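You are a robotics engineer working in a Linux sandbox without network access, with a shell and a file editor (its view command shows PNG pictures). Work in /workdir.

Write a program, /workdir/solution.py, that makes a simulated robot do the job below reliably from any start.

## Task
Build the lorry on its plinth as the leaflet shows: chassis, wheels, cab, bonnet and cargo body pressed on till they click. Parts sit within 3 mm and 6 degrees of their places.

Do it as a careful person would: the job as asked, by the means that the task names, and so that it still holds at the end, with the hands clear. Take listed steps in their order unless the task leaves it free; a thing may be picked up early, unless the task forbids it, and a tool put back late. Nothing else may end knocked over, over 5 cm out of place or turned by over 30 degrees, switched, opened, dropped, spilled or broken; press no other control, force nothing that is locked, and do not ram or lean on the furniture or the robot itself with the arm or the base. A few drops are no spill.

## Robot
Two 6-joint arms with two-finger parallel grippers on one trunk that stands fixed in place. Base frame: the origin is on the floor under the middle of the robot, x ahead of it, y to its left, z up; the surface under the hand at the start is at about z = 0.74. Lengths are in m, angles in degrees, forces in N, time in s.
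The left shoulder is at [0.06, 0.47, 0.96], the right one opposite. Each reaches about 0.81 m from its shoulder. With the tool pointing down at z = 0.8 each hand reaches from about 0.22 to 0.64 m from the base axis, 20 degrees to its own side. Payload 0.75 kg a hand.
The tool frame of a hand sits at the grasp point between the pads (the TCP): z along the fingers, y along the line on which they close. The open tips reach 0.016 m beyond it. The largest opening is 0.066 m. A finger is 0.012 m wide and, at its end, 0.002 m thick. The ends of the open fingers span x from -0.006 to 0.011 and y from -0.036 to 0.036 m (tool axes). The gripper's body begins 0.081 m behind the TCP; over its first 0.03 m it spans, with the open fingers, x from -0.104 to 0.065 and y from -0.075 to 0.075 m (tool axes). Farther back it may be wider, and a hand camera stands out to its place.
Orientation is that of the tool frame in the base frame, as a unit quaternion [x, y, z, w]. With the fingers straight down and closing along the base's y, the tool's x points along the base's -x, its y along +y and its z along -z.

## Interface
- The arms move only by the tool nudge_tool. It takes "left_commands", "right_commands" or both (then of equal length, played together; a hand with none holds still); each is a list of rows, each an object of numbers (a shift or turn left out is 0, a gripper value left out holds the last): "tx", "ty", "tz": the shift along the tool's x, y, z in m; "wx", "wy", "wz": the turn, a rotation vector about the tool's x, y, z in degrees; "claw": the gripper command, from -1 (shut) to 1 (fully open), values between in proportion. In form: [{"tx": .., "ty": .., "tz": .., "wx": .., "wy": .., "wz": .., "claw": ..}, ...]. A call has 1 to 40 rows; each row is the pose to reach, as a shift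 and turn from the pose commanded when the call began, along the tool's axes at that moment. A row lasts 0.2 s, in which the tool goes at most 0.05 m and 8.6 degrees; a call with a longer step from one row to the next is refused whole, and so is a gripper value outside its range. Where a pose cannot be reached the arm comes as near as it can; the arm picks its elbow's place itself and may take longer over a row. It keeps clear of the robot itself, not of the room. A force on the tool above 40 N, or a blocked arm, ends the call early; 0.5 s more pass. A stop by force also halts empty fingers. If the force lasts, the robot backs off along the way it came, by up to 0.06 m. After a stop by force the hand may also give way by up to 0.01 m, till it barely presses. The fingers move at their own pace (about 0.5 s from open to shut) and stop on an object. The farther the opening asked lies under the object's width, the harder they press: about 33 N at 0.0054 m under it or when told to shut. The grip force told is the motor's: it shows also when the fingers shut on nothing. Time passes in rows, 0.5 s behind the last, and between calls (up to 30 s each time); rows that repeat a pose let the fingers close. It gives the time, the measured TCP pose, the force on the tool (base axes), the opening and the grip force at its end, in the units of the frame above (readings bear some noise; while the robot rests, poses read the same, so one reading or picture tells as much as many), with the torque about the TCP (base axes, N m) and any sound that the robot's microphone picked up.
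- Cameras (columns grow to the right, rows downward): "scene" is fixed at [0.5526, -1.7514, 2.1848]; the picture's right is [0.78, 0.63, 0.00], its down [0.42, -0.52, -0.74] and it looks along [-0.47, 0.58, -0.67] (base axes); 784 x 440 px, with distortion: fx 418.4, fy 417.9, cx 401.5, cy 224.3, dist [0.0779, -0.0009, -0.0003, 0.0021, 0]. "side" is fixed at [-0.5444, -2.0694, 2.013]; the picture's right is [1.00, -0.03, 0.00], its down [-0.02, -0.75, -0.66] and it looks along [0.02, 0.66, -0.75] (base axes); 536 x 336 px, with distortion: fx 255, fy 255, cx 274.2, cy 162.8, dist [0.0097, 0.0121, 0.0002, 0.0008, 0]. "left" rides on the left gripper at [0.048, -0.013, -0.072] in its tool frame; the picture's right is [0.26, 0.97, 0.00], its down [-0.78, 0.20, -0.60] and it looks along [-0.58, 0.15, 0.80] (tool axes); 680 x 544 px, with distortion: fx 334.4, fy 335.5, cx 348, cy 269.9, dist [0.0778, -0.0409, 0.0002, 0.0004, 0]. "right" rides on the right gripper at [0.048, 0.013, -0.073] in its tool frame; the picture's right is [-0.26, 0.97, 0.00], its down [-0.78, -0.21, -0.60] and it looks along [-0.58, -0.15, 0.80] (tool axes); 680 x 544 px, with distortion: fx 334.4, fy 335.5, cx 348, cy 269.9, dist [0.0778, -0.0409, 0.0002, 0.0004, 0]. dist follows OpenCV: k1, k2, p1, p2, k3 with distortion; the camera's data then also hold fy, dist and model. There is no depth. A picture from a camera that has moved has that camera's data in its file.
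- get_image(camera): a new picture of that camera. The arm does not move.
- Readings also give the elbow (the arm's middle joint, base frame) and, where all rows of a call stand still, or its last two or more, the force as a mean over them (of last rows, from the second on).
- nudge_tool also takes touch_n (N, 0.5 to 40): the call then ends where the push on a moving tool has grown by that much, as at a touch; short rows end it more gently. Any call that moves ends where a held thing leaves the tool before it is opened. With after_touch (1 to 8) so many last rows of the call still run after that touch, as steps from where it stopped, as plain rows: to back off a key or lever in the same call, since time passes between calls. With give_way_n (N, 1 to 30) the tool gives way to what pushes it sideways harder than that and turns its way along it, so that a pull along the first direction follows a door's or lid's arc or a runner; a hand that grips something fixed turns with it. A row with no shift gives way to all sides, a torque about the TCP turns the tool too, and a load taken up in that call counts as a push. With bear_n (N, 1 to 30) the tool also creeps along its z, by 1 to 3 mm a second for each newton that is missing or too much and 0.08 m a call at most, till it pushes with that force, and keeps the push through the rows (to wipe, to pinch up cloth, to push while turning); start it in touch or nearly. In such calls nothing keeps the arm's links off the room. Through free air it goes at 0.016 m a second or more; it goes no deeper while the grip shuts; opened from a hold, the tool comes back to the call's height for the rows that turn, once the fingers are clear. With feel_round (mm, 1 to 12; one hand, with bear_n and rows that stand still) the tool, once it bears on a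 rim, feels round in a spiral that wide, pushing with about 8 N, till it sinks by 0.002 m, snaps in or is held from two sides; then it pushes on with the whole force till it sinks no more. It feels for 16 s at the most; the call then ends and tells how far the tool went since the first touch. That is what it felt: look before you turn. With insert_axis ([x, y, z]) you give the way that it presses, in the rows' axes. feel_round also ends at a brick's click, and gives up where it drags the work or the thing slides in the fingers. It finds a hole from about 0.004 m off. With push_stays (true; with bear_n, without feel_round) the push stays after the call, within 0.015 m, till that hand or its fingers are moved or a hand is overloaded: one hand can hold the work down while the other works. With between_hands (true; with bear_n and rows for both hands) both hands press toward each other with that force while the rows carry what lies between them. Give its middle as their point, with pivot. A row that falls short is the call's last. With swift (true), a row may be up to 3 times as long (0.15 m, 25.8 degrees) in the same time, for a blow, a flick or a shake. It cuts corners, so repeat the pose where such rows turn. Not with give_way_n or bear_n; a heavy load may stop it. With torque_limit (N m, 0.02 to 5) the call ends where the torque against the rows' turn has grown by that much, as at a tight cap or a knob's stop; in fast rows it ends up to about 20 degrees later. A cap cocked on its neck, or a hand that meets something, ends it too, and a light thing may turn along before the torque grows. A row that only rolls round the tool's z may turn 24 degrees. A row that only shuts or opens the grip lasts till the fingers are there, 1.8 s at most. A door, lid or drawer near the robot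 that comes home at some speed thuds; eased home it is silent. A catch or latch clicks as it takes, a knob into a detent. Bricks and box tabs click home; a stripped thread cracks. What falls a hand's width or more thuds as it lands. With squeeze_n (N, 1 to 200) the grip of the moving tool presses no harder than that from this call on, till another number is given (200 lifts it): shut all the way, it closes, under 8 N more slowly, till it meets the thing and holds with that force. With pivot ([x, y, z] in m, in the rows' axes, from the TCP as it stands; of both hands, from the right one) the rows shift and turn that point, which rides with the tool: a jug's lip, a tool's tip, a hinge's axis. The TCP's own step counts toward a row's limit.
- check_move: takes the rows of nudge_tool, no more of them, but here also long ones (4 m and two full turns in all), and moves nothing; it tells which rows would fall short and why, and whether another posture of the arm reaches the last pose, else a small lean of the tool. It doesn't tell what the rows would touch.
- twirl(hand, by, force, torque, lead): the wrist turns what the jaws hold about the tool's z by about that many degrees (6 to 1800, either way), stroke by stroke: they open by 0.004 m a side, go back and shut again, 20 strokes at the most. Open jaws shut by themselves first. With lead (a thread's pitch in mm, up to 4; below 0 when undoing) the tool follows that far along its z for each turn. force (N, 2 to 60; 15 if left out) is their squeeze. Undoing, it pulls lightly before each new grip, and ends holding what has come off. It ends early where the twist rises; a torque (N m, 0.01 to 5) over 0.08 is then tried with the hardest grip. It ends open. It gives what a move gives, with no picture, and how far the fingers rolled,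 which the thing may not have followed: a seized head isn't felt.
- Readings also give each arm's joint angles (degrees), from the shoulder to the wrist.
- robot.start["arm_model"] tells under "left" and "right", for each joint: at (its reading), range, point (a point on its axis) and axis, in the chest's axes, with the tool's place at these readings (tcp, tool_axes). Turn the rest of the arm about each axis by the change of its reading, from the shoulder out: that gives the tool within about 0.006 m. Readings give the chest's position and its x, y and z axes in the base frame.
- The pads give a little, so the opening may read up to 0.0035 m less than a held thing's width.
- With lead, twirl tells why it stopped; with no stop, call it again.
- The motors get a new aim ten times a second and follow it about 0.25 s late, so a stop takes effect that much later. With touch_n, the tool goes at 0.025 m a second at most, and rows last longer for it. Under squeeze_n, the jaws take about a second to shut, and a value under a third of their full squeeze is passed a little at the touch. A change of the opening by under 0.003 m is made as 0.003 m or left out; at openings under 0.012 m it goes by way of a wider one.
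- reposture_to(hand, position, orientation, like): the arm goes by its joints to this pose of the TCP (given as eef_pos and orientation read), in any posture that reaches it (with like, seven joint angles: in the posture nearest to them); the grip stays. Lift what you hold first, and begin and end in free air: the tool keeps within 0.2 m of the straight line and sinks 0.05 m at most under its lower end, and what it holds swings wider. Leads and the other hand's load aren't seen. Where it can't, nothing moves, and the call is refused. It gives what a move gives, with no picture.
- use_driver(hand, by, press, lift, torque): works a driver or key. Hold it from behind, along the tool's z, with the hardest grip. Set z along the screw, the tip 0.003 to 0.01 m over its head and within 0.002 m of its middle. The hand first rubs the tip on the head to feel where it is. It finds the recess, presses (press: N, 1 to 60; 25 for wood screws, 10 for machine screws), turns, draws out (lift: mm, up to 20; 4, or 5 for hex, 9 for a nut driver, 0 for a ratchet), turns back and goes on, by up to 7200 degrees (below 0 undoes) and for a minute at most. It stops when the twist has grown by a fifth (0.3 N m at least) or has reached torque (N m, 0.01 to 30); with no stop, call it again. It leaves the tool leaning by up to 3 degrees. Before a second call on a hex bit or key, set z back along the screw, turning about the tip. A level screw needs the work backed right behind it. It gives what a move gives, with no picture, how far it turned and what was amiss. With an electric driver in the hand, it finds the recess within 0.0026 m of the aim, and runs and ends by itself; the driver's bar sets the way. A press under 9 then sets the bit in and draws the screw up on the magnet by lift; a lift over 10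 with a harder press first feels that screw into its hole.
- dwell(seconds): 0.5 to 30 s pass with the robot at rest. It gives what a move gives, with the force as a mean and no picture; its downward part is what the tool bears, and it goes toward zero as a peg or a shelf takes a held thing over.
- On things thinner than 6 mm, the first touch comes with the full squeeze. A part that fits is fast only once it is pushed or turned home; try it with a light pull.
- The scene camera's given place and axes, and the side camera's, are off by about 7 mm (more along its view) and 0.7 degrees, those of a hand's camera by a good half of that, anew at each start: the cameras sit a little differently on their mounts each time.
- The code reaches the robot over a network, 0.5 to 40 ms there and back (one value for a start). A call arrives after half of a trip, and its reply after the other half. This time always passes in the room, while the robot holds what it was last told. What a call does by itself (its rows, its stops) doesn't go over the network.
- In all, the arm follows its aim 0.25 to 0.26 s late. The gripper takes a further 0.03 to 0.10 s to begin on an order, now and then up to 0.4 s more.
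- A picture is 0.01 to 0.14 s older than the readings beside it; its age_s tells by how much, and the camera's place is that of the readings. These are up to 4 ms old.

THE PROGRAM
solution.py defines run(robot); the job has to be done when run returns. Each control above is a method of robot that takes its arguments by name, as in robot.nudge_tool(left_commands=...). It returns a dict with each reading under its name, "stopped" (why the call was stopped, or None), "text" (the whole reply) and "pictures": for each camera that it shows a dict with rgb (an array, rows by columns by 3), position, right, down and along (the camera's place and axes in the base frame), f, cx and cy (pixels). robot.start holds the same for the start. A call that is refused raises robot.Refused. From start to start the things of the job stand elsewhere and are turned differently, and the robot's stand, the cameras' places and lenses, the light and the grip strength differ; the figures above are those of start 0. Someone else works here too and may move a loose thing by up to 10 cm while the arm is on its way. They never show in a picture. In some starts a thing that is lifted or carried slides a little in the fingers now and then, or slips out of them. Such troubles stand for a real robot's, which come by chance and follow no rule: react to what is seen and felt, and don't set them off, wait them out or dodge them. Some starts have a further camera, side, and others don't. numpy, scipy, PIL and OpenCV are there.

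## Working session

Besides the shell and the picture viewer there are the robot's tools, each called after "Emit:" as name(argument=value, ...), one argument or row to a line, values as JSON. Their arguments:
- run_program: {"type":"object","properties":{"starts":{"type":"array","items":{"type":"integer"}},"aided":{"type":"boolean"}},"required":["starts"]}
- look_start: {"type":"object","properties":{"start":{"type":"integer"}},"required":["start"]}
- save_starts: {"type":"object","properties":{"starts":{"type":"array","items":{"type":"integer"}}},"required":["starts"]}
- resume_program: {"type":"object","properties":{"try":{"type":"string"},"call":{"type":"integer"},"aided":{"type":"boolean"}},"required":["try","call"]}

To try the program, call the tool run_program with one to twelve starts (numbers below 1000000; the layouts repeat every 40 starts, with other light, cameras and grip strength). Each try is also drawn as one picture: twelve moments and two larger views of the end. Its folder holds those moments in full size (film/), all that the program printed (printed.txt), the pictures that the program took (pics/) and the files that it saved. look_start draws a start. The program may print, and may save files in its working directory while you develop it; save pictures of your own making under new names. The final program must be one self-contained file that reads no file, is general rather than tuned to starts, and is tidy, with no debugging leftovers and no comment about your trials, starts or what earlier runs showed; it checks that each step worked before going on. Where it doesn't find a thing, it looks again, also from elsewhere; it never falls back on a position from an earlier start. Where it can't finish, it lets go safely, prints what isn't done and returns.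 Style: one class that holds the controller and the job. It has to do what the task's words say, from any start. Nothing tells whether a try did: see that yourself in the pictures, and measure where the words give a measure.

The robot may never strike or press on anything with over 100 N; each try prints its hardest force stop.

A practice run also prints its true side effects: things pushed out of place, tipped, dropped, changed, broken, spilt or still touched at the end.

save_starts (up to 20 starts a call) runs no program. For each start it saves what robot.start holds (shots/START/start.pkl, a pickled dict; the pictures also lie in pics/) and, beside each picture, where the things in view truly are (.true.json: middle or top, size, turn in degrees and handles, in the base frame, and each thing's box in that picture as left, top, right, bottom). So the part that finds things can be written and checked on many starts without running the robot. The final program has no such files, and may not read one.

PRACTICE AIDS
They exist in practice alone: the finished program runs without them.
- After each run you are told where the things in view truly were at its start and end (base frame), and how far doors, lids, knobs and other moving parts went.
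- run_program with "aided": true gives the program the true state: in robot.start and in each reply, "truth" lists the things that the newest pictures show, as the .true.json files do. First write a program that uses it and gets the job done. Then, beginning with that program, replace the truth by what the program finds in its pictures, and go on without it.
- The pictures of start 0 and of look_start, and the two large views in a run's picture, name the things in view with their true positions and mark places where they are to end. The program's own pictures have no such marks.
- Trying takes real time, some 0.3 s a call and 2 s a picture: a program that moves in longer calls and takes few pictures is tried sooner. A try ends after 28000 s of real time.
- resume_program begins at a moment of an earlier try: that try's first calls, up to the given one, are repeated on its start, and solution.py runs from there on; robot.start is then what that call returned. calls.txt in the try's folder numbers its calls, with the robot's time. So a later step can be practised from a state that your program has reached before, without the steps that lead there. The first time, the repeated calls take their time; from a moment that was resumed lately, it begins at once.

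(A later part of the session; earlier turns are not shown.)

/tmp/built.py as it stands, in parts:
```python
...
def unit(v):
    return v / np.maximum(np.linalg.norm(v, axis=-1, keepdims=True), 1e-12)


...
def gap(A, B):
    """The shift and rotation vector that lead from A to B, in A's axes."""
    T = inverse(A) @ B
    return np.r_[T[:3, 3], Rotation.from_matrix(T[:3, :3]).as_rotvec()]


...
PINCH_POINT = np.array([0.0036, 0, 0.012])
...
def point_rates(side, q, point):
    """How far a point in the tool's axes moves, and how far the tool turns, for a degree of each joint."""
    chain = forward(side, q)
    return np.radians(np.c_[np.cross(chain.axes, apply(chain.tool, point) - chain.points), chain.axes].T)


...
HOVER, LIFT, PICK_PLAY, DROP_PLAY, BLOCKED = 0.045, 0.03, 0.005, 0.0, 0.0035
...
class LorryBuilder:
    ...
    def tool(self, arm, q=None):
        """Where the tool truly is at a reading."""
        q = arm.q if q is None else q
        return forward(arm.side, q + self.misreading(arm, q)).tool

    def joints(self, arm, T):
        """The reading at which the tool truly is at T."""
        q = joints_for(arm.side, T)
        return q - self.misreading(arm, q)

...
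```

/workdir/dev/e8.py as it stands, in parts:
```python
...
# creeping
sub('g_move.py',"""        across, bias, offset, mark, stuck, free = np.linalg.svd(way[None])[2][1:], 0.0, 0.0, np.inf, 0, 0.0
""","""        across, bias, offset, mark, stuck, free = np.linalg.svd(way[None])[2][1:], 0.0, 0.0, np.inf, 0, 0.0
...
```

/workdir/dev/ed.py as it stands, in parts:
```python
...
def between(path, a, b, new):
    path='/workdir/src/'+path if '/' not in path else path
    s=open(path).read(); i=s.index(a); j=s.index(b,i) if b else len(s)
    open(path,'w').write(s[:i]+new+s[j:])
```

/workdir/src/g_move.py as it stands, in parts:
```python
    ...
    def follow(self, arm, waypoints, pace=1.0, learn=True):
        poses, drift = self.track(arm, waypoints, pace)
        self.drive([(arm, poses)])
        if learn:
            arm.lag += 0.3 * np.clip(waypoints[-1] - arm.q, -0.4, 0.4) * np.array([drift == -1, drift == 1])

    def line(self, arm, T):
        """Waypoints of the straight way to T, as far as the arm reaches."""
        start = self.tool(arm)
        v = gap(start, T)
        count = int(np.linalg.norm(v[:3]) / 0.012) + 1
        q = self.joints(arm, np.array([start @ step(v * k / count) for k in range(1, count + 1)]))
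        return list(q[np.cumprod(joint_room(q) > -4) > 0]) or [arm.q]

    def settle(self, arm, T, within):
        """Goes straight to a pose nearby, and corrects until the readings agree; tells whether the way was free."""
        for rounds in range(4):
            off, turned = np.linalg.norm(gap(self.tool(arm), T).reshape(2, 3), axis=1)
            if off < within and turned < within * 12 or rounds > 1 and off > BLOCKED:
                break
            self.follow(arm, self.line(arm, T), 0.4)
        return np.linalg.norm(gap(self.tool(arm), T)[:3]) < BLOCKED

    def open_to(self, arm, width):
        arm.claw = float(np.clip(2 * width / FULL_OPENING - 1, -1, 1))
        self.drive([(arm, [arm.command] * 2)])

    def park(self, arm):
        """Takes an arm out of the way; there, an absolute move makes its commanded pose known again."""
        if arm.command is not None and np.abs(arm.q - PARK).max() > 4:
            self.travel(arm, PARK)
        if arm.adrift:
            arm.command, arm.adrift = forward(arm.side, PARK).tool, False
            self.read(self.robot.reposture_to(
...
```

Emit:
run_program(
  starts=[1,2],
)

```text
start 1: the program ran to its end; ended at 1003 s after 662 calls; force stops 0; side effects: none; picture: runs/031_start1/film.png
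truly, at the start (base frame, m): slate plinth middle [0.463, 0.061, 0.768], turned -91.0 degrees; lorry engine middle [0.338, 0.317, 0.765], turned -90.0 degrees; lorry radiator middle [0.353, 0.383, 0.77], turned -137.0 degrees; lorry seat middle [0.51, 0.492, 0.77], turned 170.0 degrees; lorry seat middle [0.503, 0.368, 0.77], turned 77.0 degrees; steering column middle [0.52, 0.417, 0.767], turned 155.0 degrees; lorry windscreen middle [0.573, -0.262, 0.767], turned -91.0 degrees; cab roof middle [0.553, -0.14, 0.756], turned -91.0 degrees; lorry fuel tank middle [0.593, 0.442, 0.763], turned -168.0 degrees; oil drum middle [0.465, -0.118, 0.769], turned -91.0 degrees; oil drum middle [0.482, -0.3, 0.769], turned 74.0 degrees; tailgate middle [0.531, -0.261, 0.761], turned -91.0 degrees; lorry chassis middle [0.458, 0.217, 0.764], turned -90.0 degrees; lorry cab middle [0.578, 0.335, 0.787], turned -90.0 degrees; lorry bonnet middle [0.427, 0.351, 0.773], turned -90.0 degrees; cargo body middle [0.347, -0.139, 0.772], turned -91.0 degrees
truly, at the end (base frame, m): slate plinth middle [0.463, 0.061, 0.768], turned -91.0 degrees; lorry engine middle [0.338, 0.317, 0.765], turned -90.0 degrees; lorry radiator middle [0.353, 0.383, 0.77], turned -137.0 degrees; lorry seat middle [0.51, 0.492, 0.77], turned 170.0 degrees; lorry seat middle [0.503, 0.368, 0.77], turned 77.0 degrees; steering column middle [0.52, 0.417, 0.767], turned 155.0 degrees; lorry windscreen middle [0.573, -0.262, 0.767], turned -91.0 degrees; cab roof middle [0.553, -0.14, 0.756], turned -91.0 degrees; lorry fuel tank middle [0.593, 0.442, 0.763], turned -168.0 degrees; oil drum middle [0.465, -0.118, 0.769], turned -91.0 degrees; oil drum middle [0.482, -0.3, 0.769], turned 74.0 degrees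; tailgate middle [0.531, -0.261, 0.761], turned -91.0 degrees; lorry chassis middle [0.458, 0.217, 0.764], turned -90.0 degrees; lorry cab middle [0.578, 0.335, 0.787], turned -90.0 degrees; lorry bonnet middle [0.427, 0.351, 0.773], turned -90.0 degrees; cargo body middle [0.347, -0.139, 0.772], turned -91.0 degrees
-1 87 1.0 0.1 1 | 0.5 0.4 2 | 0.6 0.2 1 | 0.6 0.2 1
-1 92 0.4 0.1 1 | 0.6 0.2 2 | 0.5 0.1 2 | 0.7 0.2 1
-1 92 0.3 0.2 1 | 0.3 0.2 1 | 0.8 0.3 1 | 0.7 0.3 1
-1 63 1.0 0.1 4 | 0.4 0.3 5 | 0.5 0.2 2 | 0.5 0.3 7
-1 49 0.9 0.3 1 | 0.9 0.5 5 | 0.4 0.1 3 | 3.2 0.3 9
-1 28 3.3 0.1 2 | 4.5 0.3 5 | 0.4 0.1 4 | 0.5 0.4 6
-1 26 7.0 0.5 3 | 0.9 0.3 5 | 1.8 0.2 9 | 0.5 0.1 3
-1 73 0.6 0.4 1 | 0.8 0.3 1 | 0.6 0.2 2 | 1.3 0.1 2
-1 52 0.7 0.2 2 | 0.8 0.4 3 | 2.4 0.4 1 | 2.6 0.5 9
-1 53 0.6 0.2 2 | 1.2 0.2 1 | 0.7 0.2 5 | 3.7 0.3 9
-1 50 0.8 0.3 2 | 0.7 0.3 5 | 1.1 0.1 3 | 0.6 0.2 1
-1 40 1.0 0.1 3 | 1.4 0.3 4 | 0.4 0.2 5 | 0.6 0.1 1
-1 57 1.0 0.3 1 | 0.6 0.1 1 | 0.3 0.2 1 | 1.1 0.2 1
-1 64 0.6 0.3 3 | 0.9 0.3 2 | 1.1 0.2 2 | 1.1 0.2 1
-1 51 0.4 0.1 1 | 0.8 0.1 1 | 0.8 0.1 1 | 0.6 0.4 4
-1 52 0.6 0.2 1 | 0.6 0.3 1 | 0.7 0.3 2 | 1.9 0.3 9
1 127 0.8 0.1 3 | 0.4 0.2 1 | 0.4 0.1 1 | 0.2 0.1 1
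1 110 0.3 0.2 2 | 0.8 0.1 2 | 0.5 0.2 4 | 0.5 0.0 2
1 99 0.7 0.1 3 | 0.6 0.0 1 | 0.2 0.1 1 | 0.8 0.1 1
1 130 0.7 0.2 1 | 0.2 0.1 1 | 0.6 0.1 1 | 0.5 0.1 1
1 99 0.5 0.1 3 | 0.6 0.1 1 | 1.0 0.1 2 | 0.9 0.2 1
1 99 0.8 0.2 2 | 0.2 0.1 1 | 0.8 0.1 1 | 0.1 0.1 1
1 92 0.8 0.2 1 | 0.3 0.1 1 | 0.9 0.2 1 | 1.1 0.2 2
1 87 0.5 0.1 3 | 0.2 0.4 1 | 0.5 0.2 1 | 0.7 0.2 2
1 96 0.8 0.3 2 | 0.4 0.1 1 | 0.7 0.2 1 | 0.4 0.2 2
1 53 2.5 0.4 4 | 0.4 0.3 2 | 1.0 0.2 3 | 1.9 0.3 3
1 91 0.5 0.3 1 | 0.9 0.1 1 | 0.3 0.1 2 | 0.4 0.2 2
1 50 0.7 0.3 1 | 1.4 0.2 3 | 2.4 0.3 2 | 0.5 0.1 1
1 57 0.6 0.1 1 | 1.2 0.2 1 | 0.6 0.1 5 | 0.8 0.2 2
1 46 0.7 0.2 1 | 0.6 0.2 3 | 0.8 0.2 2 | 3.3 0.2 9
1 63 0.5 0.2 2 | 1.1 0.1 1 | 0.5 0.1 1 | 4.6 0.4 9
1 49 0.7 0.1 3 | 0.6 0.1 1 | 0.3 0.1 3 | 1.4 0.2 1
1 89 0.6 0.0 1 | 0.9 0.1 1 | 0.6 0.1 2 | 0.4 0.1 1
1 47 1.9 0.1 4 | 0.7 0.2 1 | 2.3 0.4 4 | 0.3 0.3 1
1 97 0.9 0.2 2 | 0.9 0.5 2 | 0.7 0.2 5 | 0.3 0.2 1
1 97 0.7 0.2 1 | 0.6 0.2 1 | 0.3 0.2 1 | 0.4 0.2 1
50 [[0.7, 0.2, 2.0], [0.7, 0.2, 1.0], [0.6, 0.2, 2.0], [0.7, 0.2, 1.5]]
80 [[1.0, 0.3, 3.0], [0.9, 0.3, 3.0], [1.0, 0.2, 4.0], [1.4, 0.3, 6.0]]
95 [[2.7, 0.4, 4.0], [1.4, 0.4, 5.0], [2.3, 0.3, 5.0], [3.4, 0.4, 9.0]]
100 [[7.0, 0.5, 4.0], [4.5, 0.5, 5.0], [2.4, 0.4, 9.0], [4.6, 0.5, 9.0]]
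mean [[1.01, 0.2, 1.94], [0.8, 0.22, 1.97], [0.79, 0.18, 2.42], [1.1, 0.21, 3.03]]

start 2: the program ran to its end; ended at 998 s after 657 calls; force stops 0; side effects: none; picture: runs/031_start2/film.png
truly, at the start (base frame, m): slate plinth middle [0.404, 0.054, 0.768], turned -92.0 degrees; lorry engine middle [0.288, 0.317, 0.765], turned -90.0 degrees; lorry radiator middle [0.371, 0.517, 0.746], turned 175.0 degrees; lorry seat middle [0.458, 0.457, 0.77], turned -90.0 degrees; lorry seat middle [0.458, 0.395, 0.77], turned -90.0 degrees; steering column middle [0.458, 0.323, 0.767], turned -90.0 degrees; lorry windscreen middle [0.544, -0.242, 0.767], turned -86.0 degrees; cab roof middle [0.514, -0.122, 0.756], turned -86.0 degrees; lorry fuel tank middle [0.532, 0.443, 0.763], turned -90.0 degrees; oil drum middle [0.407, -0.075, 0.769], turned -87.0 degrees; tailgate middle [0.502, -0.245, 0.761], turned -86.0 degrees; lorry chassis middle [0.408, 0.217, 0.764], turned -90.0 degrees; lorry cab middle [0.528, 0.335, 0.787], turned -90.0 degrees; lorry bonnet middle [0.377, 0.351, 0.773], turned -90.0 degrees; cargo body middle [0.298, -0.13, 0.772], turned -5.0 degrees; lorry wheel middle [0.292, 0.453, 0.774], turned 150.0 degrees
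truly, at the end (base frame, m): slate plinth middle [0.404, 0.054, 0.768], turned -92.0 degrees; lorry engine middle [0.288, 0.317, 0.765], turned -90.0 degrees; lorry radiator middle [0.371, 0.517, 0.746], turned 175.0 degrees; lorry seat middle [0.458, 0.457, 0.77], turned -90.0 degrees; lorry seat middle [0.458, 0.395, 0.77], turned -90.0 degrees; steering column middle [0.458, 0.323, 0.767], turned -90.0 degrees; lorry windscreen middle [0.544, -0.242, 0.767], turned -86.0 degrees; cab roof middle [0.514, -0.122, 0.756], turned -86.0 degrees; lorry fuel tank middle [0.532, 0.443, 0.763], turned -90.0 degrees; tailgate middle [0.502, -0.245, 0.761], turned -86.0 degrees; lorry chassis middle [0.408, 0.217, 0.764], turned -90.0 degrees; lorry cab middle [0.528, 0.335, 0.787], turned -90.0 degrees; lorry bonnet middle [0.377, 0.351, 0.773], turned -90.0 degrees; cargo body middle [0.298, -0.13, 0.772], turned -5.0 degrees; lorry wheel middle [0.292, 0.453, 0.774], turned 150.0 degrees; lorry wheel middle [0.382, 0.453, 0.774], turned 150.0 degrees
-1 87 1.0 0.3 2 | 0.9 0.0 1 | 0.7 0.1 1 | 0.5 0.1 1
-1 92 0.9 0.2 2 | 1.0 0.2 1 | 0.5 0.2 4 | 0.7 0.2 3
-1 92 0.7 0.1 1 | 0.8 0.2 2 | 0.6 0.1 1 | 0.6 0.1 1
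-1 63 0.9 0.2 2 | 0.9 0.2 1 | 1.7 0.2 2 | 0.6 0.1 1
-1 49 1.0 0.1 1 | 1.8 0.2 1 | 1.4 0.2 3 | 1.3 0.2 4
-1 28 4.2 0.3 4 | 1.9 0.3 3 | 0.8 0.1 1 | 4.1 0.4 2
-1 26 3.6 0.5 3 | 1.7 0.2 4 | 2.8 0.6 10 | 0.5 0.2 3
-1 73 0.7 0.1 2 | 1.1 0.1 3 | 0.9 0.2 1 | 0.4 0.1 1
-1 52 0.5 0.2 3 | 0.7 0.1 1 | 0.7 0.1 1 | 5.3 0.3 9
-1 53 0.3 0.3 2 | 0.5 0.2 4 | 0.4 0.3 4 | 3.7 0.2 9
-1 50 0.6 0.1 2 | 0.8 0.2 5 | 0.1 0.3 3 | 1.3 0.2 9
-1 40 1.1 0.1 2 | 1.2 0.1 4 | 0.9 0.1 9 | 1.1 0.1 8
-1 57 0.9 0.2 2 | 0.2 0.2 3 | 1.3 0.3 4 | 0.8 0.2 1
-1 64 2.1 0.2 4 | 0.4 0.1 1 | 1.3 0.3 8 | 0.9 0.4 2
-1 51 0.5 0.2 3 | 0.8 0.1 5 | 0.3 0.1 2 | 1.3 0.1 1
-1 52 1.0 0.2 3 | 0.7 0.2 3 | 0.7 0.1 2 | 0.8 0.2 2
1 127 0.7 0.3 2 | 0.8 0.3 1 | 1.0 0.2 1 | 0.4 0.1 1
1 110 0.5 0.1 1 | 0.5 0.1 1 | 0.9 0.1 1 | 0.7 0.2 1
1 99 0.7 0.2 1 | 0.6 0.2 1 | 0.8 0.1 1 | 0.5 0.1 1
1 130 1.0 0.3 1 | 0.9 0.2 1 | 0.3 0.3 1 | 0.6 0.2 1
1 99 0.7 0.2 1 | 0.8 0.2 1 | 0.8 0.2 3 | 0.6 0.2 3
1 99 0.6 0.3 1 | 0.8 0.2 1 | 0.2 0.2 1 | 0.6 0.1 3
1 92 0.9 0.3 1 | 0.2 0.3 1 | 0.6 0.3 3 | 0.4 0.2 1
1 87 0.7 0.1 2 | 0.7 0.2 2 | 0.7 0.2 1 | 0.7 0.2 1
1 96 0.7 0.2 1 | 0.6 0.2 1 | 0.4 0.1 1 | 0.3 0.2 1
1 53 1.0 0.3 2 | 0.4 0.1 2 | 0.4 0.2 1 | 2.8 0.4 9
1 91 0.5 0.2 4 | 0.9 0.1 3 | 0.7 0.2 3 | 0.5 0.4 2
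1 50 0.7 0.2 4 | 0.7 0.2 2 | 0.8 0.2 1 | 1.0 0.2 1
1 57 1.0 0.2 2 | 0.8 0.1 1 | 0.6 0.2 1 | 0.3 0.2 3
1 46 1.2 0.1 1 | 0.8 0.1 5 | 0.5 0.1 2 | 0.5 0.2 1
1 63 0.6 0.1 3 | 0.7 0.2 1 | 0.3 0.1 1 | 0.9 0.2 1
1 49 0.4 0.2 1 | 0.3 0.2 1 | 0.5 0.1 2 | 1.4 0.4 3
1 89 0.7 0.1 1 | 0.6 0.1 1 | 0.7 0.0 1 | 0.3 0.1 1
1 47 0.7 0.1 1 | 0.7 0.1 2 | 0.4 0.1 4 | 0.5 0.0 6
1 97 0.3 0.1 2 | 0.8 0.2 2 | 0.8 0.1 2 | 0.7 0.2 1
1 97 0.5 0.3 2 | 0.8 0.3 1 | 0.5 0.1 1 | 0.3 0.1 1
50 [[0.7, 0.2, 2.0], [0.8, 0.2, 1.0], [0.7, 0.2, 1.5], [0.7, 0.2, 1.0]]
80 [[1.0, 0.3, 3.0], [0.9, 0.2, 3.0], [0.9, 0.2, 3.0], [1.3, 0.2, 3.0]]
95 [[2.5, 0.3, 4.0], [1.7, 0.3, 5.0], [1.5, 0.3, 8.2], [3.8, 0.4, 9.0]]
100 [[4.2, 0.5, 4.0], [1.9, 0.3, 5.0], [2.8, 0.6, 10.0], [5.3, 0.4, 9.0]]
mean [[0.95, 0.2, 2.0], [0.8, 0.17, 2.03], [0.74, 0.18, 2.44], [1.05, 0.2, 2.75]]
```

```bash
cd /workdir; cat > /tmp/e1.py <<'EOF'
from ed import *
between('g_move.py','    def settle(self, arm, T, within):','    def open_to(self, arm, width):','''    def settle(self, arm, T, within):
        """Goes straight to a pose nearby, and corrects until the readings agree; tells whether the way was free.

        Small corrections spare the shoulder, which sticks the most."""
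        way, least = unit(gap(self.tool(arm), T)[:3]), np.inf
        for rounds in range(6):
            error, change = gap(self.tool(arm), T), self.joints(arm, T) - arm.q
            off, turned = np.linalg.norm(error.reshape(2, 3), axis=1)
            least = min(least, np.linalg.norm(error[:3] - way * min(error[:3] @ way, 0)))
            if off < within and turned < 0.018 or rounds > (2 if least > BLOCKED else 4):
                break
            if rounds and abs(change[1]) < 0.6:
                rates = point_rates(arm.side, arm.q, PINCH_POINT) * np.repeat([1, 0.06], 3)[:, None]
                self.follow(arm, [arm.q + np.linalg.lstsq(rates * (np.arange(6) != 1), rates @ change, None)[0]], 0.4)
            else:
                self.follow(arm, self.line(arm, T), 0.4)
        return least < BLOCKED

''')
EOF
cat dev/ed.py; dev/py /tmp/e1.py; awk '/10 seat: plan/{f=1} f{print; n++} n>52{exit}' runs/030_start41/log.txt | cut -c1-260
```

```text
def sub(path, old, new, count=1):
    path='/workdir/src/'+path if '/' not in path else path
    s=open(path).read()
    assert s.count(old)>=1, (path, old[:70])
    open(path,'w').write(s.replace(old,new) if count==0 else s.replace(old,new,count))
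def between(path, a, b, new):
    path='/workdir/src/'+path if '/' not in path else path
    s=open(path).read(); i=s.index(a); j=s.index(b,i) if b else len(s)
    open(path,'w').write(s[:i]+new+s[j:])
 1320 10 seat: plan left 8.0 regrasp True hands 0 [ 3.9 -0.  50. ] [180.   0.   0.]
  #900 nudge_ r n18 [ 334.1 -221.3 -194.1] F[ 1.5  0.4 -1.4] w64.0 g0 
  #901 nudge_ l n2 [0. 0. 0.] F[-0.2  1.9 -0.7] w48.1 g0 
  #902 nudge_ l n25 [-140.7  447.2  100. ] F[ 0.3 -0.5 -0.8] w48.1 g0 
  look [169] tool [-0.7  0.4  0.9] plinth [ 0. -0. -0.] left:0.70/412 seat:0.58/272 tank:0.55/257
  #905 nudge_ l n5 [ 2.2  0.6 23.8] F[ 1.3  0.2 -0.7] w48.1 g0 
  look [170] tool [ 0.1 -0.1  0.1] plinth [-0. -0.  0.] left:0.69/448 seat:0.61/293 tank:0.47/245
  #908 nudge_ l n4 [ 1.1  0.6 19.9] F[-1.2  0.3 -0.4] w48.1 g0 
  #909 nudge_ l n3 [ 0.  -0.2  0.3] F[-0.9 -0.4 -0.3] w48.1 g0 
  look [171] tool [-0.2  0.   0.1] plinth [ 0.  0. -0.] left:0.72/404 seat:0.57/305 tank:0.50/177
  #912 nudge_ l n2 [0. 0. 0.] F[ 1.7 -0.1  0.2] w24.9 g33 
  #913 nudge_ l n5 [ -1.4  -1.2 -30.9] F[ 1.1 -0.5 -0.9] w24.9 g32 
  #914 nudge_ l n18 [322.4  56.   -5.8] F[ 0.5 -1.1 -0.8] w24.9 g33 
 1353 10 seat: search plinth from 0.42 [0. 0. 0.] [0. 0. 0.]
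  look [172] tool [ 0.1  0.2 -0.1] plinth [-0.6  1.2 -0.1] hand [ 0.1 -0.7 -0.4 -1.3  0.2 -0.2] left:0.81/374 plin:0.42/372 chas:0.36/159 whee:0.37/159 seat:0.64/263 seat:0.63/169 tank:0.56/193
  #917 nudge_ l n4 [ 0.4  0.6 12. ] F[ 0.   0.  -0.9] w24.9 g33 
  creep e0 n9 (left/aside/press) 2.0/0.6/0 2.0/0.3/1 0.6/0.8/0 0.0/0.2/-0 -0.1/1.2/0 -0.1/1.4/-0 -0.1/1.4/-0 -0.1/1.4/-0 -0.1/1.3/-0
  #928 nudge_ l n2 [0. 0. 0.] F[0.4 0.3 0.4] w36.9 g0 
  #929 nudge_ l n6 [ -3.8  -4.9 -50.9] F[ 2.3 -1.4 -0.1] w36.9 g0 
  look [173] tool [-0.2 -0.1 -0.1] plinth [-0.2  0.  -0. ] left:0.82/416 plin:0.42/574 chas:0.37/358 whee:0.40/334 seat:0.60/253 seat:0.60/154 tank:0.59/176
 1366 10 seat: plan left 4.3 regrasp False hands 0 [-5.7 -0.  46.3] [170.4   0.   57.9]
  #932 nudge_ l n2 [0. 0. 0.] F[ 0.6 -1.  -1.5] w48.9 g0 
  #933 nudge_ l n9 [-38.    9.2  22. ] F[ 0.3 -0.9  0.1] w48.9 g0 
  look [174] tool [-0.2  0.7  0.8] plinth [ 0.1 -0.   0. ] left:0.85/168 plin:0.37/592 chas:0.43/324 whee:0.44/301 seat:0.61/245
  #936 nudge_ l n5 [ 1.5 -2.8 23.9] F[-0.5  0.5 -1.2] w48.9 g0 
  look [175] tool [ 0.  -0.2  0.1] plinth [ 0.1 -0.   0. ] left:0.85/166 plin:0.34/427 chas:0.44/167 whee:0.44/167 seat:0.63/299
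  #939 nudge_ l n4 [ 1.3 -0.3 19.6] F[-1.2  0.  -0.3] w48.9 g0 
  look [176] tool [ 0.1 -0.1 -0.2] plinth [ 0. -0.  0.] left:0.85/163 plin:0.29/313 chas:0.38/58 whee:0.38/58 seat:0.68/337
  #942 nudge_ l n3 [0.  0.1 0.3] F[ 0.9 -1.4  0.1] w48.9 g0 
  #943 nudge_ l n3 [0.1 0.2 0. ] F[ 0.6  0.2 -0.9] w48.9 g0 
  #944 nudge_ l n3 [ 0.1  0.  -0.2] F[ 0.6 -0.2 -0.5] w48.9 g0 
  #945 nudge_ l n2 [0. 0. 0.] F[-0.9  0.8  0.8] w24.9 g33 
  #946 nudge_ l n5 [ 16.6   0.4 -24.4] F[-1.5  1.6  0.1] w24.9 g34 
  #947 nudge_ l n40 [ 180.8  -67.7 -125.5] F[ 2.6 -4.1  0. ] w24.9 g33 
  #948 nudge_ l n14 [-72.2   4.2  64.4] F[ 1.1  0.4 -1.7] w24.8 g33 
  look [177] tool [ 0.6  0.7 -1. ] plinth [ 0.4 -1.   0.1] hand [-1.4 -0.3  1.3 -0.2  1.7 -0.2] left:0.66/112 righ:0.69/141 plin:0.60/1602 stee:0.42/135 seat:0.53/185 roof:0.72/244 carg:0.60/127 drum:0.74/157
  #951 nudge_ r n2 [0. 0. 0.] F[-0.5 -0.3 -0.8] w64.0 g0 
  #952 nudge_ r n25 [-82.4 467.4 163.3] F[-3.5 -2.2 -1.1] w64.0 g0 
  look [178, 179] tool [-0.   0.2 -0.4] plinth [-0.  0. -0.] hand [ 0.1 -0.1 -0.1  0.2 -0.1 -0.2] left:0.67/183 righ:0.64/61 plin:0.58/3984 stee:0.34/259 seat:0.50/489 seat:0.57/55 roof:0.65/107 tank:0.45/139 drum:0.74/157
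  #956 nudge_ l n3 [-6.2 -0.1  9.7] F[ 1.  -3.  -0.2] w24.8 g33 
  #957 nudge_ l n3 [ 0.2 -0.2  0.1] F[-0.2  0.  -0.6] w24.8 g33 
  #958 nudge_ l n3 [ 0.3  0.1 -0.2] F[-0.1 -0.6 -0.5] w24.8 g33 
  #959 nudge_ l n3 [ 0.3  0.1 -0.2] F[-1.1  1.2 -1.4] w24.8 g33 
  look [180, 181] tool [ 0.   0.3 -0.2] plinth [-0. -0. -0.] hand [-0.   0.   0.1  0.2 -0.  -0.2] left:0.67/180 righ:0.66/71 plin:0.59/4051 stee:0.35/267 seat:0.52/381 seat:0.58/58 roof:0.65/126 tank:0.45/147 drum:0.72/161
 1414 10 seat: before [ 1.4  6.4 66.3] [0.2 0.  0.4]
        truth: est-true rel. plinth [0.5 0.1 0.3] tilt 0 (plinth [-0.1  0.5  0.6])
  creep e50 n59 (left/aside/press) 54.1/2.2/-2 52.0/0.2/0 48.8/0.3/2 44.7/0.6/0 41.4/1.0/0 36.5/2.7/1 30.6/2.3/0 25.2/1.1/0 20.5/0.8/0 14.7/1.0/0 5.3/1.4/0 4.8/0.8/5 2.8/2.4/4 1.8/2.6/6 1.5/2.9/7
  look [182, 183] tool [ 0.   0.3 -0.7] plinth [ 0.1 -0.2  0. ] hand [-0.1 -0.1  0.2 -0.1  0.  -0.1] left:0.71/137 righ:0.69/78 plin:0.58/4393 stee:0.33/310 seat:0.45/266 seat:0.59/62 roof:0.69/117 tank:0.44/151 carg:0.59/65 drum:0.74/122
 1460 10 seat: crept [ 2.2  2.1 14.3] [ 0.4 -0.7  1.7]
        truth: est-true rel. plinth [ 0.1 -0.2  0.2] tilt 1 (plinth [-0.1  0.3  0.6])
  #1026 nudge_ l n3 [ 7.3 -2.2 -4.3] F[-0.7  0.7  1.8] w24.8 g33 
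  #1027 nudge_ l n3 [-0.2  0.4 -0.2] F[-1.7  1.8  0.1] w24.8 g32 
  #1028 nudge_ l n3 [-0.1  0.4 -0.1] F[-1.3  2.7 -0.6] w24.8 g34 
```

```bash
cd /workdir; awk '/#1026 /{f=1} f{print; n++} n>62{exit}' runs/030_start41/log.txt | cut -c1-230; grep -n "PASSAGES\|CLICKS\|PINCHES" -A4 src/b_parts.py | head -50; grep -n "'seat'\|'cab'\|'steering'" -A9 src/b_parts.py | sed -n 1,45p
```

```text
  #1026 nudge_ l n3 [ 7.3 -2.2 -4.3] F[-0.7  0.7  1.8] w24.8 g33 
  #1027 nudge_ l n3 [-0.2  0.4 -0.2] F[-1.7  1.8  0.1] w24.8 g32 
  #1028 nudge_ l n3 [-0.1  0.4 -0.1] F[-1.3  2.7 -0.6] w24.8 g34 
  #1029 nudge_ l n3 [-0.1  0.4 -0.1] F[-1.1  4.4  3. ] w24.8 g33 
 1468 10 seat: search seat from 0.43 [0. 0. 0.] [0. 0. 0.]
  look [184, 185] tool [-0.2 -0.1  0.1] plinth [-0.   0.1 -0. ] hand [-0.1 -0.2  0.3 -0.4 -0.1 -0.2] left:0.70/134 righ:0.68/80 plin:0.59/4350 stee:0.36/304 seat:0.43/192 seat:0.61/62 roof:0.68/115 tank:0.42/150 carg:0.55/93 drum:
 1468 10 seat: before [ 1.6  2.1 12.7] [-0.5  0.1  0.5]
        truth: est-true rel. plinth [ 0.8  0.2 -0.4] tilt 0 (plinth [-0.1  0.3  0.6])
  #1033 nudge_ l n3 [ 0.1  0.6 -0.7] F[-0.6  4.1  0.7] w24.8 g33 
  #1034 nudge_ l n3 [-0.1  0.3 -0. ] F[-2.2  4.1  4.4] w24.8 g33 
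  #1035 nudge_ l n3 [-0.1  0.3 -0.1] F[-3.   7.7  2.3] w24.8 g33 
  #1036 nudge_ l n3 [-0.1  0.2 -0.1] F[-0.8  2.5 -1.1] w24.8 g33 heard: pop
  creep e9 n46 (left/aside/press) 13.4/2.5/0 11.0/0.8/0 10.1/0.5/1 10.4/1.2/-3 10.3/0.5/-7 7.9/1.2/3 7.9/0.8/3 8.4/0.5/3 7.8/0.6/4 8.9/1.3/3 7.8/0.6/4 7.2/1.2/3 5.5/1.0/1 3.8/0.8/5 1.1/0.6/3 0.6/2.0/6
  look [186, 187] tool [-0.1  0.3 -0.5] plinth [0.2 0.  0. ] hand [ 0.3 -0.1 -0.1 -0.3 -1.3  0.1] left:0.67/117 righ:0.71/88 plin:0.48/4269 cab:0.36/1694 stee:0.17/278 seat:0.48/249 seat:0.60/60 roof:0.74/83 tank:0.45/150 carg:0.5
 1511 10 seat: crept [ 0.6 -0.4  1.1] [-0.4  1.  -0.8]
        truth: est-true rel. plinth [ 0.1 -0.4 -0.9] tilt 2 (plinth [0.1 0.3 0.6])
  #1087 nudge_ l n2 [0. 0. 0.] F[-1.8  4.6  0.7] w26.7 g0 
  #1088 nudge_ l n6 [  5.6   2.2 -51.3] F[-1.2  2.  -0.6] w26.8 g0 
  look [188, 189] tool [0.2 0.6 0.1] plinth [-0.  0.  0.] left:0.61/122 righ:0.66/82 plin:0.55/4503 stee:0.29/290 seat:0.53/155 seat:0.60/60 roof:0.61/136 tank:0.43/150 carg:0.57/188 drum:0.69/188
 1518 10 seat: again 7 
  #1092 nudge_ l n40 [  44.3 -423.4 -131.5] F[ 0.5 -0.7  2.2] w26.8 g0 
  #1094 nudge_ r n25 [  93.3  348.5 -348.9] F[0.7 0.1 1.5] w64.0 g0 
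 1534 10 seat: SETBACK RuntimeError('no way to press') 
    at attempt><lambda>>press_home>poke>fail
 1534 10 seat: again 8 
  #1095 nudge_ l n2 [0. 0. 0.] F[-0.7  0.2 -1.2] w0.0 g26 
  #1096 nudge_ l n28 [  38.6 -401.2  127.6] F[ 1.6 -2.1 -0.4] w0.0 g26 
  look [190] tool [-0.6  0.3 -0.2] plinth [ 0.1 -0.1  0. ] righ:0.65/98 plin:0.51/1735 stee:0.31/273 seat:0.39/89 carg:0.58/325
  #1099 nudge_ l n5 [-1.7 -1.2 31. ] F[-0.4  1.9 -0.1] w0.0 g26 
  #1100 nudge_ l n3 [-0.   0.1 -0.3] F[ 1.2 -0.1  1. ] w0.0 g26 
  #1101 nudge_ l n3 [-0.1 -0.2  0.1] F[ 1.3  0.1 -0.2] w0.0 g26 
  look [191] tool [-0.5  0.2 -0.1] plinth [ 0.  -0.1  0. ] righ:0.59/66 plin:0.46/1690 cab:0.44/810 stee:0.31/311 seat:0.30/123 carg:0.57/203
  #1104 nudge_ l n3 [ 0.2 -0.1  4. ] F[-0.3  2.  -1.8] w0.0 g26 
  #1105 nudge_ l n3 [-0.   0.   0.1] F[ 0.4  0.2 -0.6] w0.0 g26 
  #1106 nudge_ l n3 [ -3.2 -10.1  18.4] F[ 2.  -2.3 16.5] w0.0 g26 
  #1107 nudge_ l n3 [1.1 0.3 2.7] F[-0.3  2.7 17.5] w0.0 g26 
  #1108 nudge_ l n3 [ 1.6 -3.3  2.9] F[-1.1 -0.3 19.4] w0.0 g26 
  #1109 nudge_ l n3 [-3.  -1.9  3.6] F[ 0.1 -1.5 21.1] w0.0 g26 
  #1110 nudge_ l n3 [-1.9 -1.5  3.9] F[ 1.2 -1.2 27.8] w0.0 g26 
  #1111 nudge_ l n3 [ 0.6 -1.   2.7] F[ 1.9 -2.3 29.8] w0.0 g26 
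  #1112 nudge_ l n3 [1.3 0.9 0.3] F[-0.4  0.8 28.9] w0.0 g26 
  #1113 nudge_ l n4 [  2.5  13.7 -34.4] F[-0.9  1.3 -1.3] w0.0 g26 
  #1114 nudge_ l n3 [ 0.2  0.2 -5.2] F[ 1.3 -1.   0.4] w0.0 g26 
  #1115 nudge_ l n10 [  2.    1.7 -45.6] F[ 0.  -1.1  1.4] w0.0 g26 
  look [192] tool [0.3 0.7 0.4] plinth [ 0.1 -0.3 -0. ] righ:0.68/109 plin:0.54/1604 stee:0.33/254 seat:0.36/69 carg:0.60/407 whee:0.52/62
 1573 10 seat: again 0 
  #1118 nudge_ l n28 [ 168.  -361.3 -124.8] F[-1.3  0.4 -0.4] w0.0 g26 
  #1119 nudge_ l n2 [0. 0. 0.] F[-0.3  0.7  0.7] w0.0 g26 
  #1120 nudge_ l n20 [ -84.6 -397.3  182.9] F[-0.3  1.  -0.8] w0.0 g26 
  look [193] tool [0.4 0.1 0.4] plinth [0.  0.2 0. ] left:0.77/94 plin:0.57/1877 bonn:0.35/132 stee:0.30/202
  #1123 nudge_ l n5 [-3.9 -2.5 30.4] F[-2.3  1.7 -1. ] w0.0 g26 
  #1124 nudge_ l n3 [-0.  -0.3 -0.2] F[ 2.6 -2.6  0.4] w0.0 g26 
  #1125 nudge_ l n3 [-0.1  0.  -0.1] F[-0.9  1.5 -0.2] w0.0 g26 
  #1126 nudge_ l n3 [-0.  -0.2 -0. ] F[ 1.5 -1.9 -0.5] w0.0 g25 
  look [194] tool [ 0.4 -0.1 -0.3] plinth [0. 0. 0.] left:0.78/42 plin:0.61/1038
  #1129 nudge_ l n3 [-0.5  0.1  4.3] F[-2.9  2.7  0.8] w0.0 g26 
  #1130 nudge_ l n3 [-0.2  0.2  0.1] F[ 1.3 -1.2 -0.1] w0.0 g26 
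  #1131 nudge_ l n3 [-7.9  5.6 21.2] F[ 1.1  0.4 11.2] w0.0 g26 
  #1132 nudge_ l n3 [-4.1 -1.   6.2] F[ 0.1 -0.7 19.1] w0.0 g26 
  #1133 nudge_ l n3 [-0.   0.9  2. ] F[ 0.2 -0.6 22. ] w0.0 g26 
  #1134 nudge_ l n3 [-0.8  1.   3. ] F[ 3.9 -4.1 21.4] w0.0 g26 
  #1135 nudge_ l n3 [-1.  -0.8  3.4] F[ 0.3 -1.6 25.9] w0.0 g26 
  #1136 nudge_ l n3 [-0.5  2.3  4.8] F[ 0.2  0.7 29.3] w0.0 g26 
131:CLICKS = {0: ((3, 0, 24), (30, 0, 24), (13.1, 0, 55), (29.1, 0, 72)), 8: ((3, 0, 50),),
132-          7: ((0, 0, 8.9), (9, 0, 8.9), (-9, 12, 8.9), (0.5, 0, 85.6)),
133-          15: ((0, 0, 15.9), (-18, 0, 15.9), (3, 0, 34.2)), **dict.fromkeys((1, 2, 3, 4), ((0, 0, 9.1),))}
134-# The steps whose parts first go down a narrow passage: its lower end, the pegs' depth and the shift to its middle.
135:PASSAGES = {8: (10, 6, 0, 0), 9: (15, 9, 5, 0), 10: (13, 9, 1.1, 5), 11: (13, 9, -1.5, -4), 14: (14, 8, 5, 0)}
136-
137-# The leaflet's steps: part, its place on the plinth, its turn about x there, and the depth to which it engages.
138-STEPS = [('chassis', (-1.7, 0, 33.8), 0, 9),
139-         ('wheel', (-99.8, 41.1, 41.4), -90, 12.2), ('wheel', (85.7, 41.1, 41.4), -90, 12.2),
--
157:PINCHES = dict(
158-    chassis=[((x, 0, 18), Y, 39.8, abs(x + 4) / 20) for x in (-24, -4, 16)],
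159-    wheel=[((0, 0, 0), Y, 51.8, 0), ((0, 0, 2), Y, 51.8, 0.5), ((0, 17, 0), Z, 18.2, 3)],
160-    radiator=[((0, 0, 30), X, 12.2, 0), ((0, 0, 28), Y, 44, 0.3), ((0, 0, 12), X, 12.2, 1), ((0, 0, 12), Y, 44, 1.3)],
161-    engine=[((0, 0, 15), Y, 25.8, 0), ((0, 0, 15), X, 43.8, 0.3)],
81:    kit['cab'] = [
82-        box(span(29.9), span(45.9), (0, 8.8), 'tan'), box((-20.9, 26.6), span(43.1), (1, 8.9), 'floor'),
83-        box((-30, -20.9), span(46), (0.1, 43.9), 'tan'), box((26.6, 30), span(46), (0.1, 72), 'tan'),
84-        box((-27.7, -23.3), span(42.3), (43, 43.92), 'floor'), box((26.58, 30.02), span(22), (50.1, 64.1), 'black'),
85-        hole((-18.8, 0), 3.4, 8.9), hole((17, 0), 2.5, 8.9), rod('z', (-11.8, -20.9), 2.4, 8.9, 18, 'black')]
86:    kit['cab'] += mirrored([
87-        box(span(29), (43.1, 46.05), (0.1, 35.9), 'tan'), box((18.3, 29.9), (38.1, 45.9), (0.1, 71.9), 'tan'),
88-        rod('z', (23.6, 40.1), 2.4, 71.9, 79, 'tan'), rod('z', (11.8, 14.8), 2, 8.9, 17.5, 'floor'),
89-        rod('z', (11.8, 26.8), 2, 8.9, 17.5, 'floor')])
90-    kit['bonnet'] = [prism('x', bevelled(span(23.4), (43.7, 50), 6.2), -28.3, 35.3, 'tan')] + mirrored([
91-        box((-28.3, 35.3), (20.4, 23.4), (0, 43.7), 'tan'), box((-28.2, 35.2), (17, 20.4), (6, 43.7), 'tan'),
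92-        rod('x', (40, 27.7), 5.2, -21.9, -15, 'black', 3), rod('x', (40, 27.7), 5, -22.2, -21.9, 'steel')])
93-    for (x0, z0), (x1, z1) in (((-35, 12.2), (-23, 22.2)), ((-23, 22.2), (19.1, 22.2)), ((19.1, 22.2), (35.2, 7.1))):
94-        wing = [(x0, z0), (x1, z1), (x1, z1 - 2.5), (x0, z0 - 2.5)]
95-        kit['bonnet'] += mirrored([prism('y', wing, 23.4, 52.1, 'black')])
--
97:    kit['steering'] = [
98-        rod('z', (0, 0), 7.45, 0, 3, 'black'), rod('z', (0, 0), 7.45, 3, 5, 'black', 4.9),
99-        rod('z', (0, 0), 4.9, 5, 33.5, 'black'), rod('z', (0, 0), 4, 33.5, 36.1, 'black'),
100-        *[(rim @ turn(Z, angle), rim @ turn(Z, angle + 22.5), 'black') for angle in np.arange(0, 360, 22.5)]]
101:    kit['seat'] = [
102-        box(span(12), span(12.7), (0, 9.7), 'black'),
103-        prism('y', bevelled(span(12), (9.7, 15.5), 2), -13, 13, 'leather'),
104-        prism('y', bevelled((5.1, 12), (13, 44), 1.9), -12.2, 12.2, 'leather')]
105-    kit['windscreen'] = [
106-        box(span(2), span(42), (0, 38), 'tan'), *mirrored([box(span(2.02), (1.7, 37.9), (15, 35.1), 'glass')])]
107-    arch = [(-46, 0), (46, 0), (46, 8.2), (42.3, 11.6), (15.1, 13.6), (-15.1, 13.6), (-42.3, 11.6), (-46, 8.2)]
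108-    kit['roof'] = [prism('x', arch, -29, 29, 'cream')]
109-    kit['roof'] += [box((-28.2, -22.2), span(2.9, y), (12.6, 16), 'amber') for y in (-13, 0, 13)]
110-    kit['tank'] = [
--
128:ROUND = ('wheel', 'steering', 'drum')
129-REVERSIBLE = ('radiator', 'windscreen', 'tank', 'tailgate')
130-# The steps that end with a click, each with the places, on its part or on what that carries, to press it home.
131-CLICKS = {0: ((3, 0, 24), (30, 0, 24), (13.1, 0, 55), (29.1, 0, 72)), 8: ((3, 0, 50),),
132-          7: ((0, 0, 8.9), (9, 0, 8.9), (-9, 12, 8.9), (0.5, 0, 85.6)),
133-          15: ((0, 0, 15.9), (-18, 0, 15.9), (3, 0, 34.2)), **dict.fromkeys((1, 2, 3, 4), ((0, 0, 9.1),))}
134-# The steps whose parts first go down a narrow passage: its lower end, the pegs' depth and the shift to its middle.
135-PASSAGES = {8: (10, 6, 0, 0), 9: (15, 9, 5, 0), 10: (13, 9, 1.1, 5), 11: (13, 9, -1.5, -4), 14: (14, 8, 5, 0)}
136-
137-# The leaflet's steps: part, its place on the plinth, its turn about x there, and the depth to which it engages.
--
141:         ('radiator', (-132, 0, 57.8), 0, 8), ('engine', (-95.9, 0, 57.8), 0, 8), ('cab', (-30.7, 0, 57.8), 0, 8),
142:         ('bonnet', (-96.8, 0, 51.8), 0, 50), ('steering', (-42.5, -20.9, 66.7), 0, 36),
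143:         ('seat', (-18.9, -20.8, 66.7), 0, 63), ('seat', (-18.9, 20.8, 66.7), 0, 63),
```

```bash
cd /workdir; sed -n 150,177p src/b_parts.py; sed -n 1,100p src/h_plan.py
```

```text
ON_RIGHT_MAT = (3, 4, 12, 13, 15, 16, 17, 18, 19)
FINDING_ORDER = (1, 2, 3, 4, 12, 19, 0, 7, 8, 15, 13, 18, 16, 17, 14, 6, 5, 10, 11, 9)
# The steps whose parts come in a cradle or holder: the place on the mat and the turn about x.
STANDS = {1: ((-118.1, 128.2, 34), -90), 2: ((-28, 128.2, 34), -90), 3: ((-118.1, -128.2, 34), 90),
          4: ((-28, -128.2, 34), 90), 12: ((140.3, -18, 8), 0), 19: ((98.3, -18, 8), 0)}

# Where each part can be pinched: the point between the fingertips, the closing axis, the width and a cost.
PINCHES = dict(
    chassis=[((x, 0, 18), Y, 39.8, abs(x + 4) / 20) for x in (-24, -4, 16)],
    wheel=[((0, 0, 0), Y, 51.8, 0), ((0, 0, 2), Y, 51.8, 0.5), ((0, 17, 0), Z, 18.2, 3)],
    radiator=[((0, 0, 30), X, 12.2, 0), ((0, 0, 28), Y, 44, 0.3), ((0, 0, 12), X, 12.2, 1), ((0, 0, 12), Y, 44, 1.3)],
    engine=[((0, 0, 15), Y, 25.8, 0), ((0, 0, 15), X, 43.8, 0.3)],
    cab=[((0, 0, 35), X, 60, 0), ((-25.5, 0, 34), X, 9.1, 0.6), ((28.3, 0, 62), X, 3.4, 1.5)]
    + [((0, y, 34), X, 60, 2) for y in (-32, 32)] + [((x, y, 29), Y, 3, 1.5) for x in (-2, 8) for y in (-44.5, 44.5)]
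    + [((x, y, 18), Z, 35.9, 2.5) for x in (-11, -3) for y in (-45, 45)],
    bonnet=[((4, 0, 35), Y, 46.8, 0)] + [((x, 0, 46.8), Z, 6.3, 3) for x in (-21, 28)],
    steering=[((0, 0, 35.5), Y, 23.2, 0), ((0, 0, 20), Y, 9.8, 1), ((0, 0, 12), Y, 9.8, 1.5)],
    seat=[((7.5, 0, 38), Y, 24.4, 0), ((4.5, 0, 39), Y, 24.4, 0.4), ((0, 0, 9), Y, 26, 0.5),
          ((8.5, 0, 33), X, 6.9, 0.5), ((0, 0, 7), X, 24, 0.5)],
    windscreen=[((0, y, 29), X, 4, abs(y) / 40) for y in (-24, 0, 24)]
    + [((x, y, 19), Z, 38, 1) for x in (-2.3, 2.3) for y in (-16, 16)],
    roof=[((0, y, 6.5), X, 58, abs(y) / 30) for y in (-20, 0, 20)],
    tank=[((x, 0, 21), Y, 56, abs(x) / 10) for x in (-7, -3, 0, 3, 7)] + [((0, 0, 21), X, 19.8, 0)],
    cargo=[((-58, y, 37), X, 3.9, 0.2 + abs(y) / 40) for y in (-20, 0, 20)] + [((0, 0, 5), Y, 40, 2)]
    + [((x, y, 29), Y, 3.6, abs(x) / 40) for x in (-25, 0, 25) for y in (-48.2, 48.2)],
    drum=[((0, 0, 30), Y, 28, 0), ((0, 0, 21), Y, 28, 0.3), ((0, 0, 11), Y, 28, 1), ((0, 6, 21.3), Z, 42.6, 2)],
    tailgate=[((0, y, 19), X, 4, abs(y) / 40) for y in (-20, 0, 20)]
    + [((x, y, 13), Z, 26, 1) for x in (-2.3, 2.3) for y in (-18, 18)])

    # ------------------------------------------------------------ choosing grasps

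    def grasps(self, kind):
        """All tool poses, in a part's axes, that pinch it and touch it nowhere else."""
        form, rows = self.forms[kind], []
        for point, axis, width, cost in PINCHES[kind]:
            along = X if axis is Z else -Z
            turns = about(axis, np.arange(0, 360, 7.5)) @ np.array([np.cross(axis, along), axis, along]).T
            turns = np.concatenate([turns, turns @ turn(Z, 180)])
            tools, width = pose(np.array(point) / 1000 - turns @ PINCH_POINT, turns), width / 1000
            for play, back in ((0.002, 0), (0.009, 0), (0.009, 0.012), (0.009, 0.025)):
                points, radii = self.hand_balls(min(width + play, FULL_OPENING))
                tools = tools[clearance([(form, np.eye(4))], tools, points - Z * back, radii / 2, 0.001) > 0]
            rows += [(T, width, cost) for T in tools]
        tools, widths, costs = map(np.array, zip(*rows))
        spins = np.arange(0, 360, 15 if kind in ROUND else 180 if kind in REVERSIBLE else 360)
        return Record(tools=tools, widths=widths, costs=costs, twins=pose(rotation=about(Z, spins)))

    def awkwardness(self, arm, tools, lift):
        """A cost for each of many grasping poses, from the joints' limits, the tool's slant and the table."""
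        costs = np.full(tools.shape[:-2], np.inf)
        wrist = tools[..., :3, 3] - tools[..., :3, 2] * HAND - [0.06, 0.47 * arm.side, 0.96]
        above = (tools[..., 2, 2] < 0.2) & (np.linalg.norm(wrist, axis=-1) < UPPER_ARM + FOREARM)
        above[above] = tools[above][:, 2, 3] + (tools[above][:, 2, :3] @ self.hand_corners.T).min(-1) > TABLE
        tools = tools[above]
        way = np.stack([tools, pose(lift) @ tools, tools @ pose(-Z * HOVER)])
        q = joints_for(arm.side, way) - np.degrees(arm.calibration[:6])
        margins = np.minimum(q - JOINT_LOW, JOINT_HIGH - q).min(0)
        strain = (np.exp(-np.maximum(margins, 0) / [8, 8, 18, 15, 10, 10]) * [1, 1, 2, 1, 1.5, 1]).sum(-1)
        costs[above] = np.where(margins.min(-1) > 0, strain + 2 * (1 + tools[:, 2, 2]), np.inf)
        return costs

    def ratings(self, arm, body, T, lift, play):
        """For each grasp of a part posed at T: its cost, and the like-looking turn of the part that it needs."""
        grasps, items = body.form.grasps, self.obstacles([body])
        tools = T @ grasps.twins @ grasps.tools[:, None]
        costs, checked = self.awkwardness(arm, tools, lift), np.zeros(tools.shape[:2], bool)
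        rows = np.arange(len(costs))
        for _ in range(6):
            twin = costs.argmin(1)
            due = np.isfinite(costs[rows, twin]) & ~checked[rows, twin]
            for width in set(grasps.widths[due]):
                k = np.flatnonzero(due & (grasps.widths == width))
                at = tools[k, twin[k]]
                way = np.stack([at, pose(lift / 3) @ at] + [at @ pose(-Z * back) for back in (0.015, 0.03, HOVER)], 1)
                gaps = self.room(arm, self.joints(arm, way.reshape(-1, 4, 4)), opening_for(width, play), items, 0.006)
                gaps = gaps.reshape(len(k), -1).min(1)
                costs[k, twin[k]] += np.where(gaps > 0, 3 * (1 - gaps / 0.006) ** 2, np.inf)
                checked[k, twin[k]] = True
        costs[~checked] = np.inf
        return Record(costs=costs.min(1), twins=grasps.twins[costs.argmin(1)])

    def grasp(self, body, arm, k, start, end, cost):
        """One of a part's grasps, with the like-looking turns in which the part is taken up and put down."""
        grasps = body.form.grasps
        return Record(arm=arm, tool=grasps.tools[k], width=grasps.widths[k], start=start, end=end, cost=cost,
                      stop=None, onward=None)

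    def best_grasp(self, body, starts, ends):
        """The cheapest grasp of either arm, given both arms' ratings at the start and at the end."""
        totals = np.array([start.costs + end.costs for start, end in zip(starts, ends)])
        totals += body.form.grasps.costs + body.shunned
        a, k = np.unravel_index(totals.argmin(), totals.shape)
        return self.grasp(body, self.arms[a], k, starts[a].twins[k], ends[a].twins[k], totals[a, k])

    def both_ratings(self, body, T, lift, play):
        return [self.ratings(arm, body, T, lift, play) for arm in self.arms]

    def free_spots(self, body):
        """A few level places, well within an arm's reach and rather not in a slab's way, with room for a part."""
        grid, radius = pixel_grid((0.28, -0.56), (0.6, 0.6), 0.02), body.form.size / 2
        levels = np.array([self.ground(grid + way * radius * 0.8) for way in unit(pixel_grid((-1, -1), (2, 2), 1))])
        points = np.c_[grid, levels[0] + 0.017]
        others = [(other.form, self.where(other)) for other in self.parts if other.found and other is not body]
        stands = [(self.forms[arm.name + ' stands'], mat.T) for arm, mat in zip(self.arms, self.mats)]
        gaps = clearance(others + stands, pose(points), np.zeros((1, 3)), radius, 0.05)
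        inside = np.abs(grid[:, 0] - self.table[1][0, 3]) < 0.17 - radius
        good = (np.ptp(levels, axis=0) == 0) & (levels[0] < TABLE + 0.01) & (gaps > 0.004) & inside
        lanes = (levels[0] == TABLE) & (grid[:, 1] > self.mats[1].T[1, 3] - 0.18 - radius)
        spots, reaches = [], [np.linalg.norm(grid - [0.06, 0.47 * arm.side], axis=1) for arm in self.arms]
        for stretch in (np.maximum(*reaches) * 3, *np.abs(np.subtract(reaches, 0.4))):
            worth = np.where(good, gaps - 0.25 * stretch - 0.15 * lanes, -np.inf)
            for _ in range(3):
                if np.isfinite(worth.max()):
                    spots.append(points[worth.argmax()] - Z * 0.017)
                    worth[np.linalg.norm(grid - spots[-1][:2], axis=1) < 0.06] = -np.inf
        return spots

    def stops(self, body):
        """Poses in which a part can be set down on the table."""
        form, spots, poses = body.form, self.free_spots(body), []
        for R, height in form.rests:
            turns = about(Z, np.arange(0, 360, 360 if body.kind in ROUND and abs(R[2, 2]) > 0.9 else 15)) @ R
            poses += [T for spot in spots for T in pose(spot + Z * height, turns) @ pose(-centre(form))]
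        return np.array(poses)

    def crowding(self, first, width, seconds, widths):
        """A cost for each of many grasps of a second hand, from how near it comes to a first one on the same part."""
        items, gaps = self.fingers(first, width + 0.003) + [(self.forms['hand'], first)], np.zeros(len(seconds))
```

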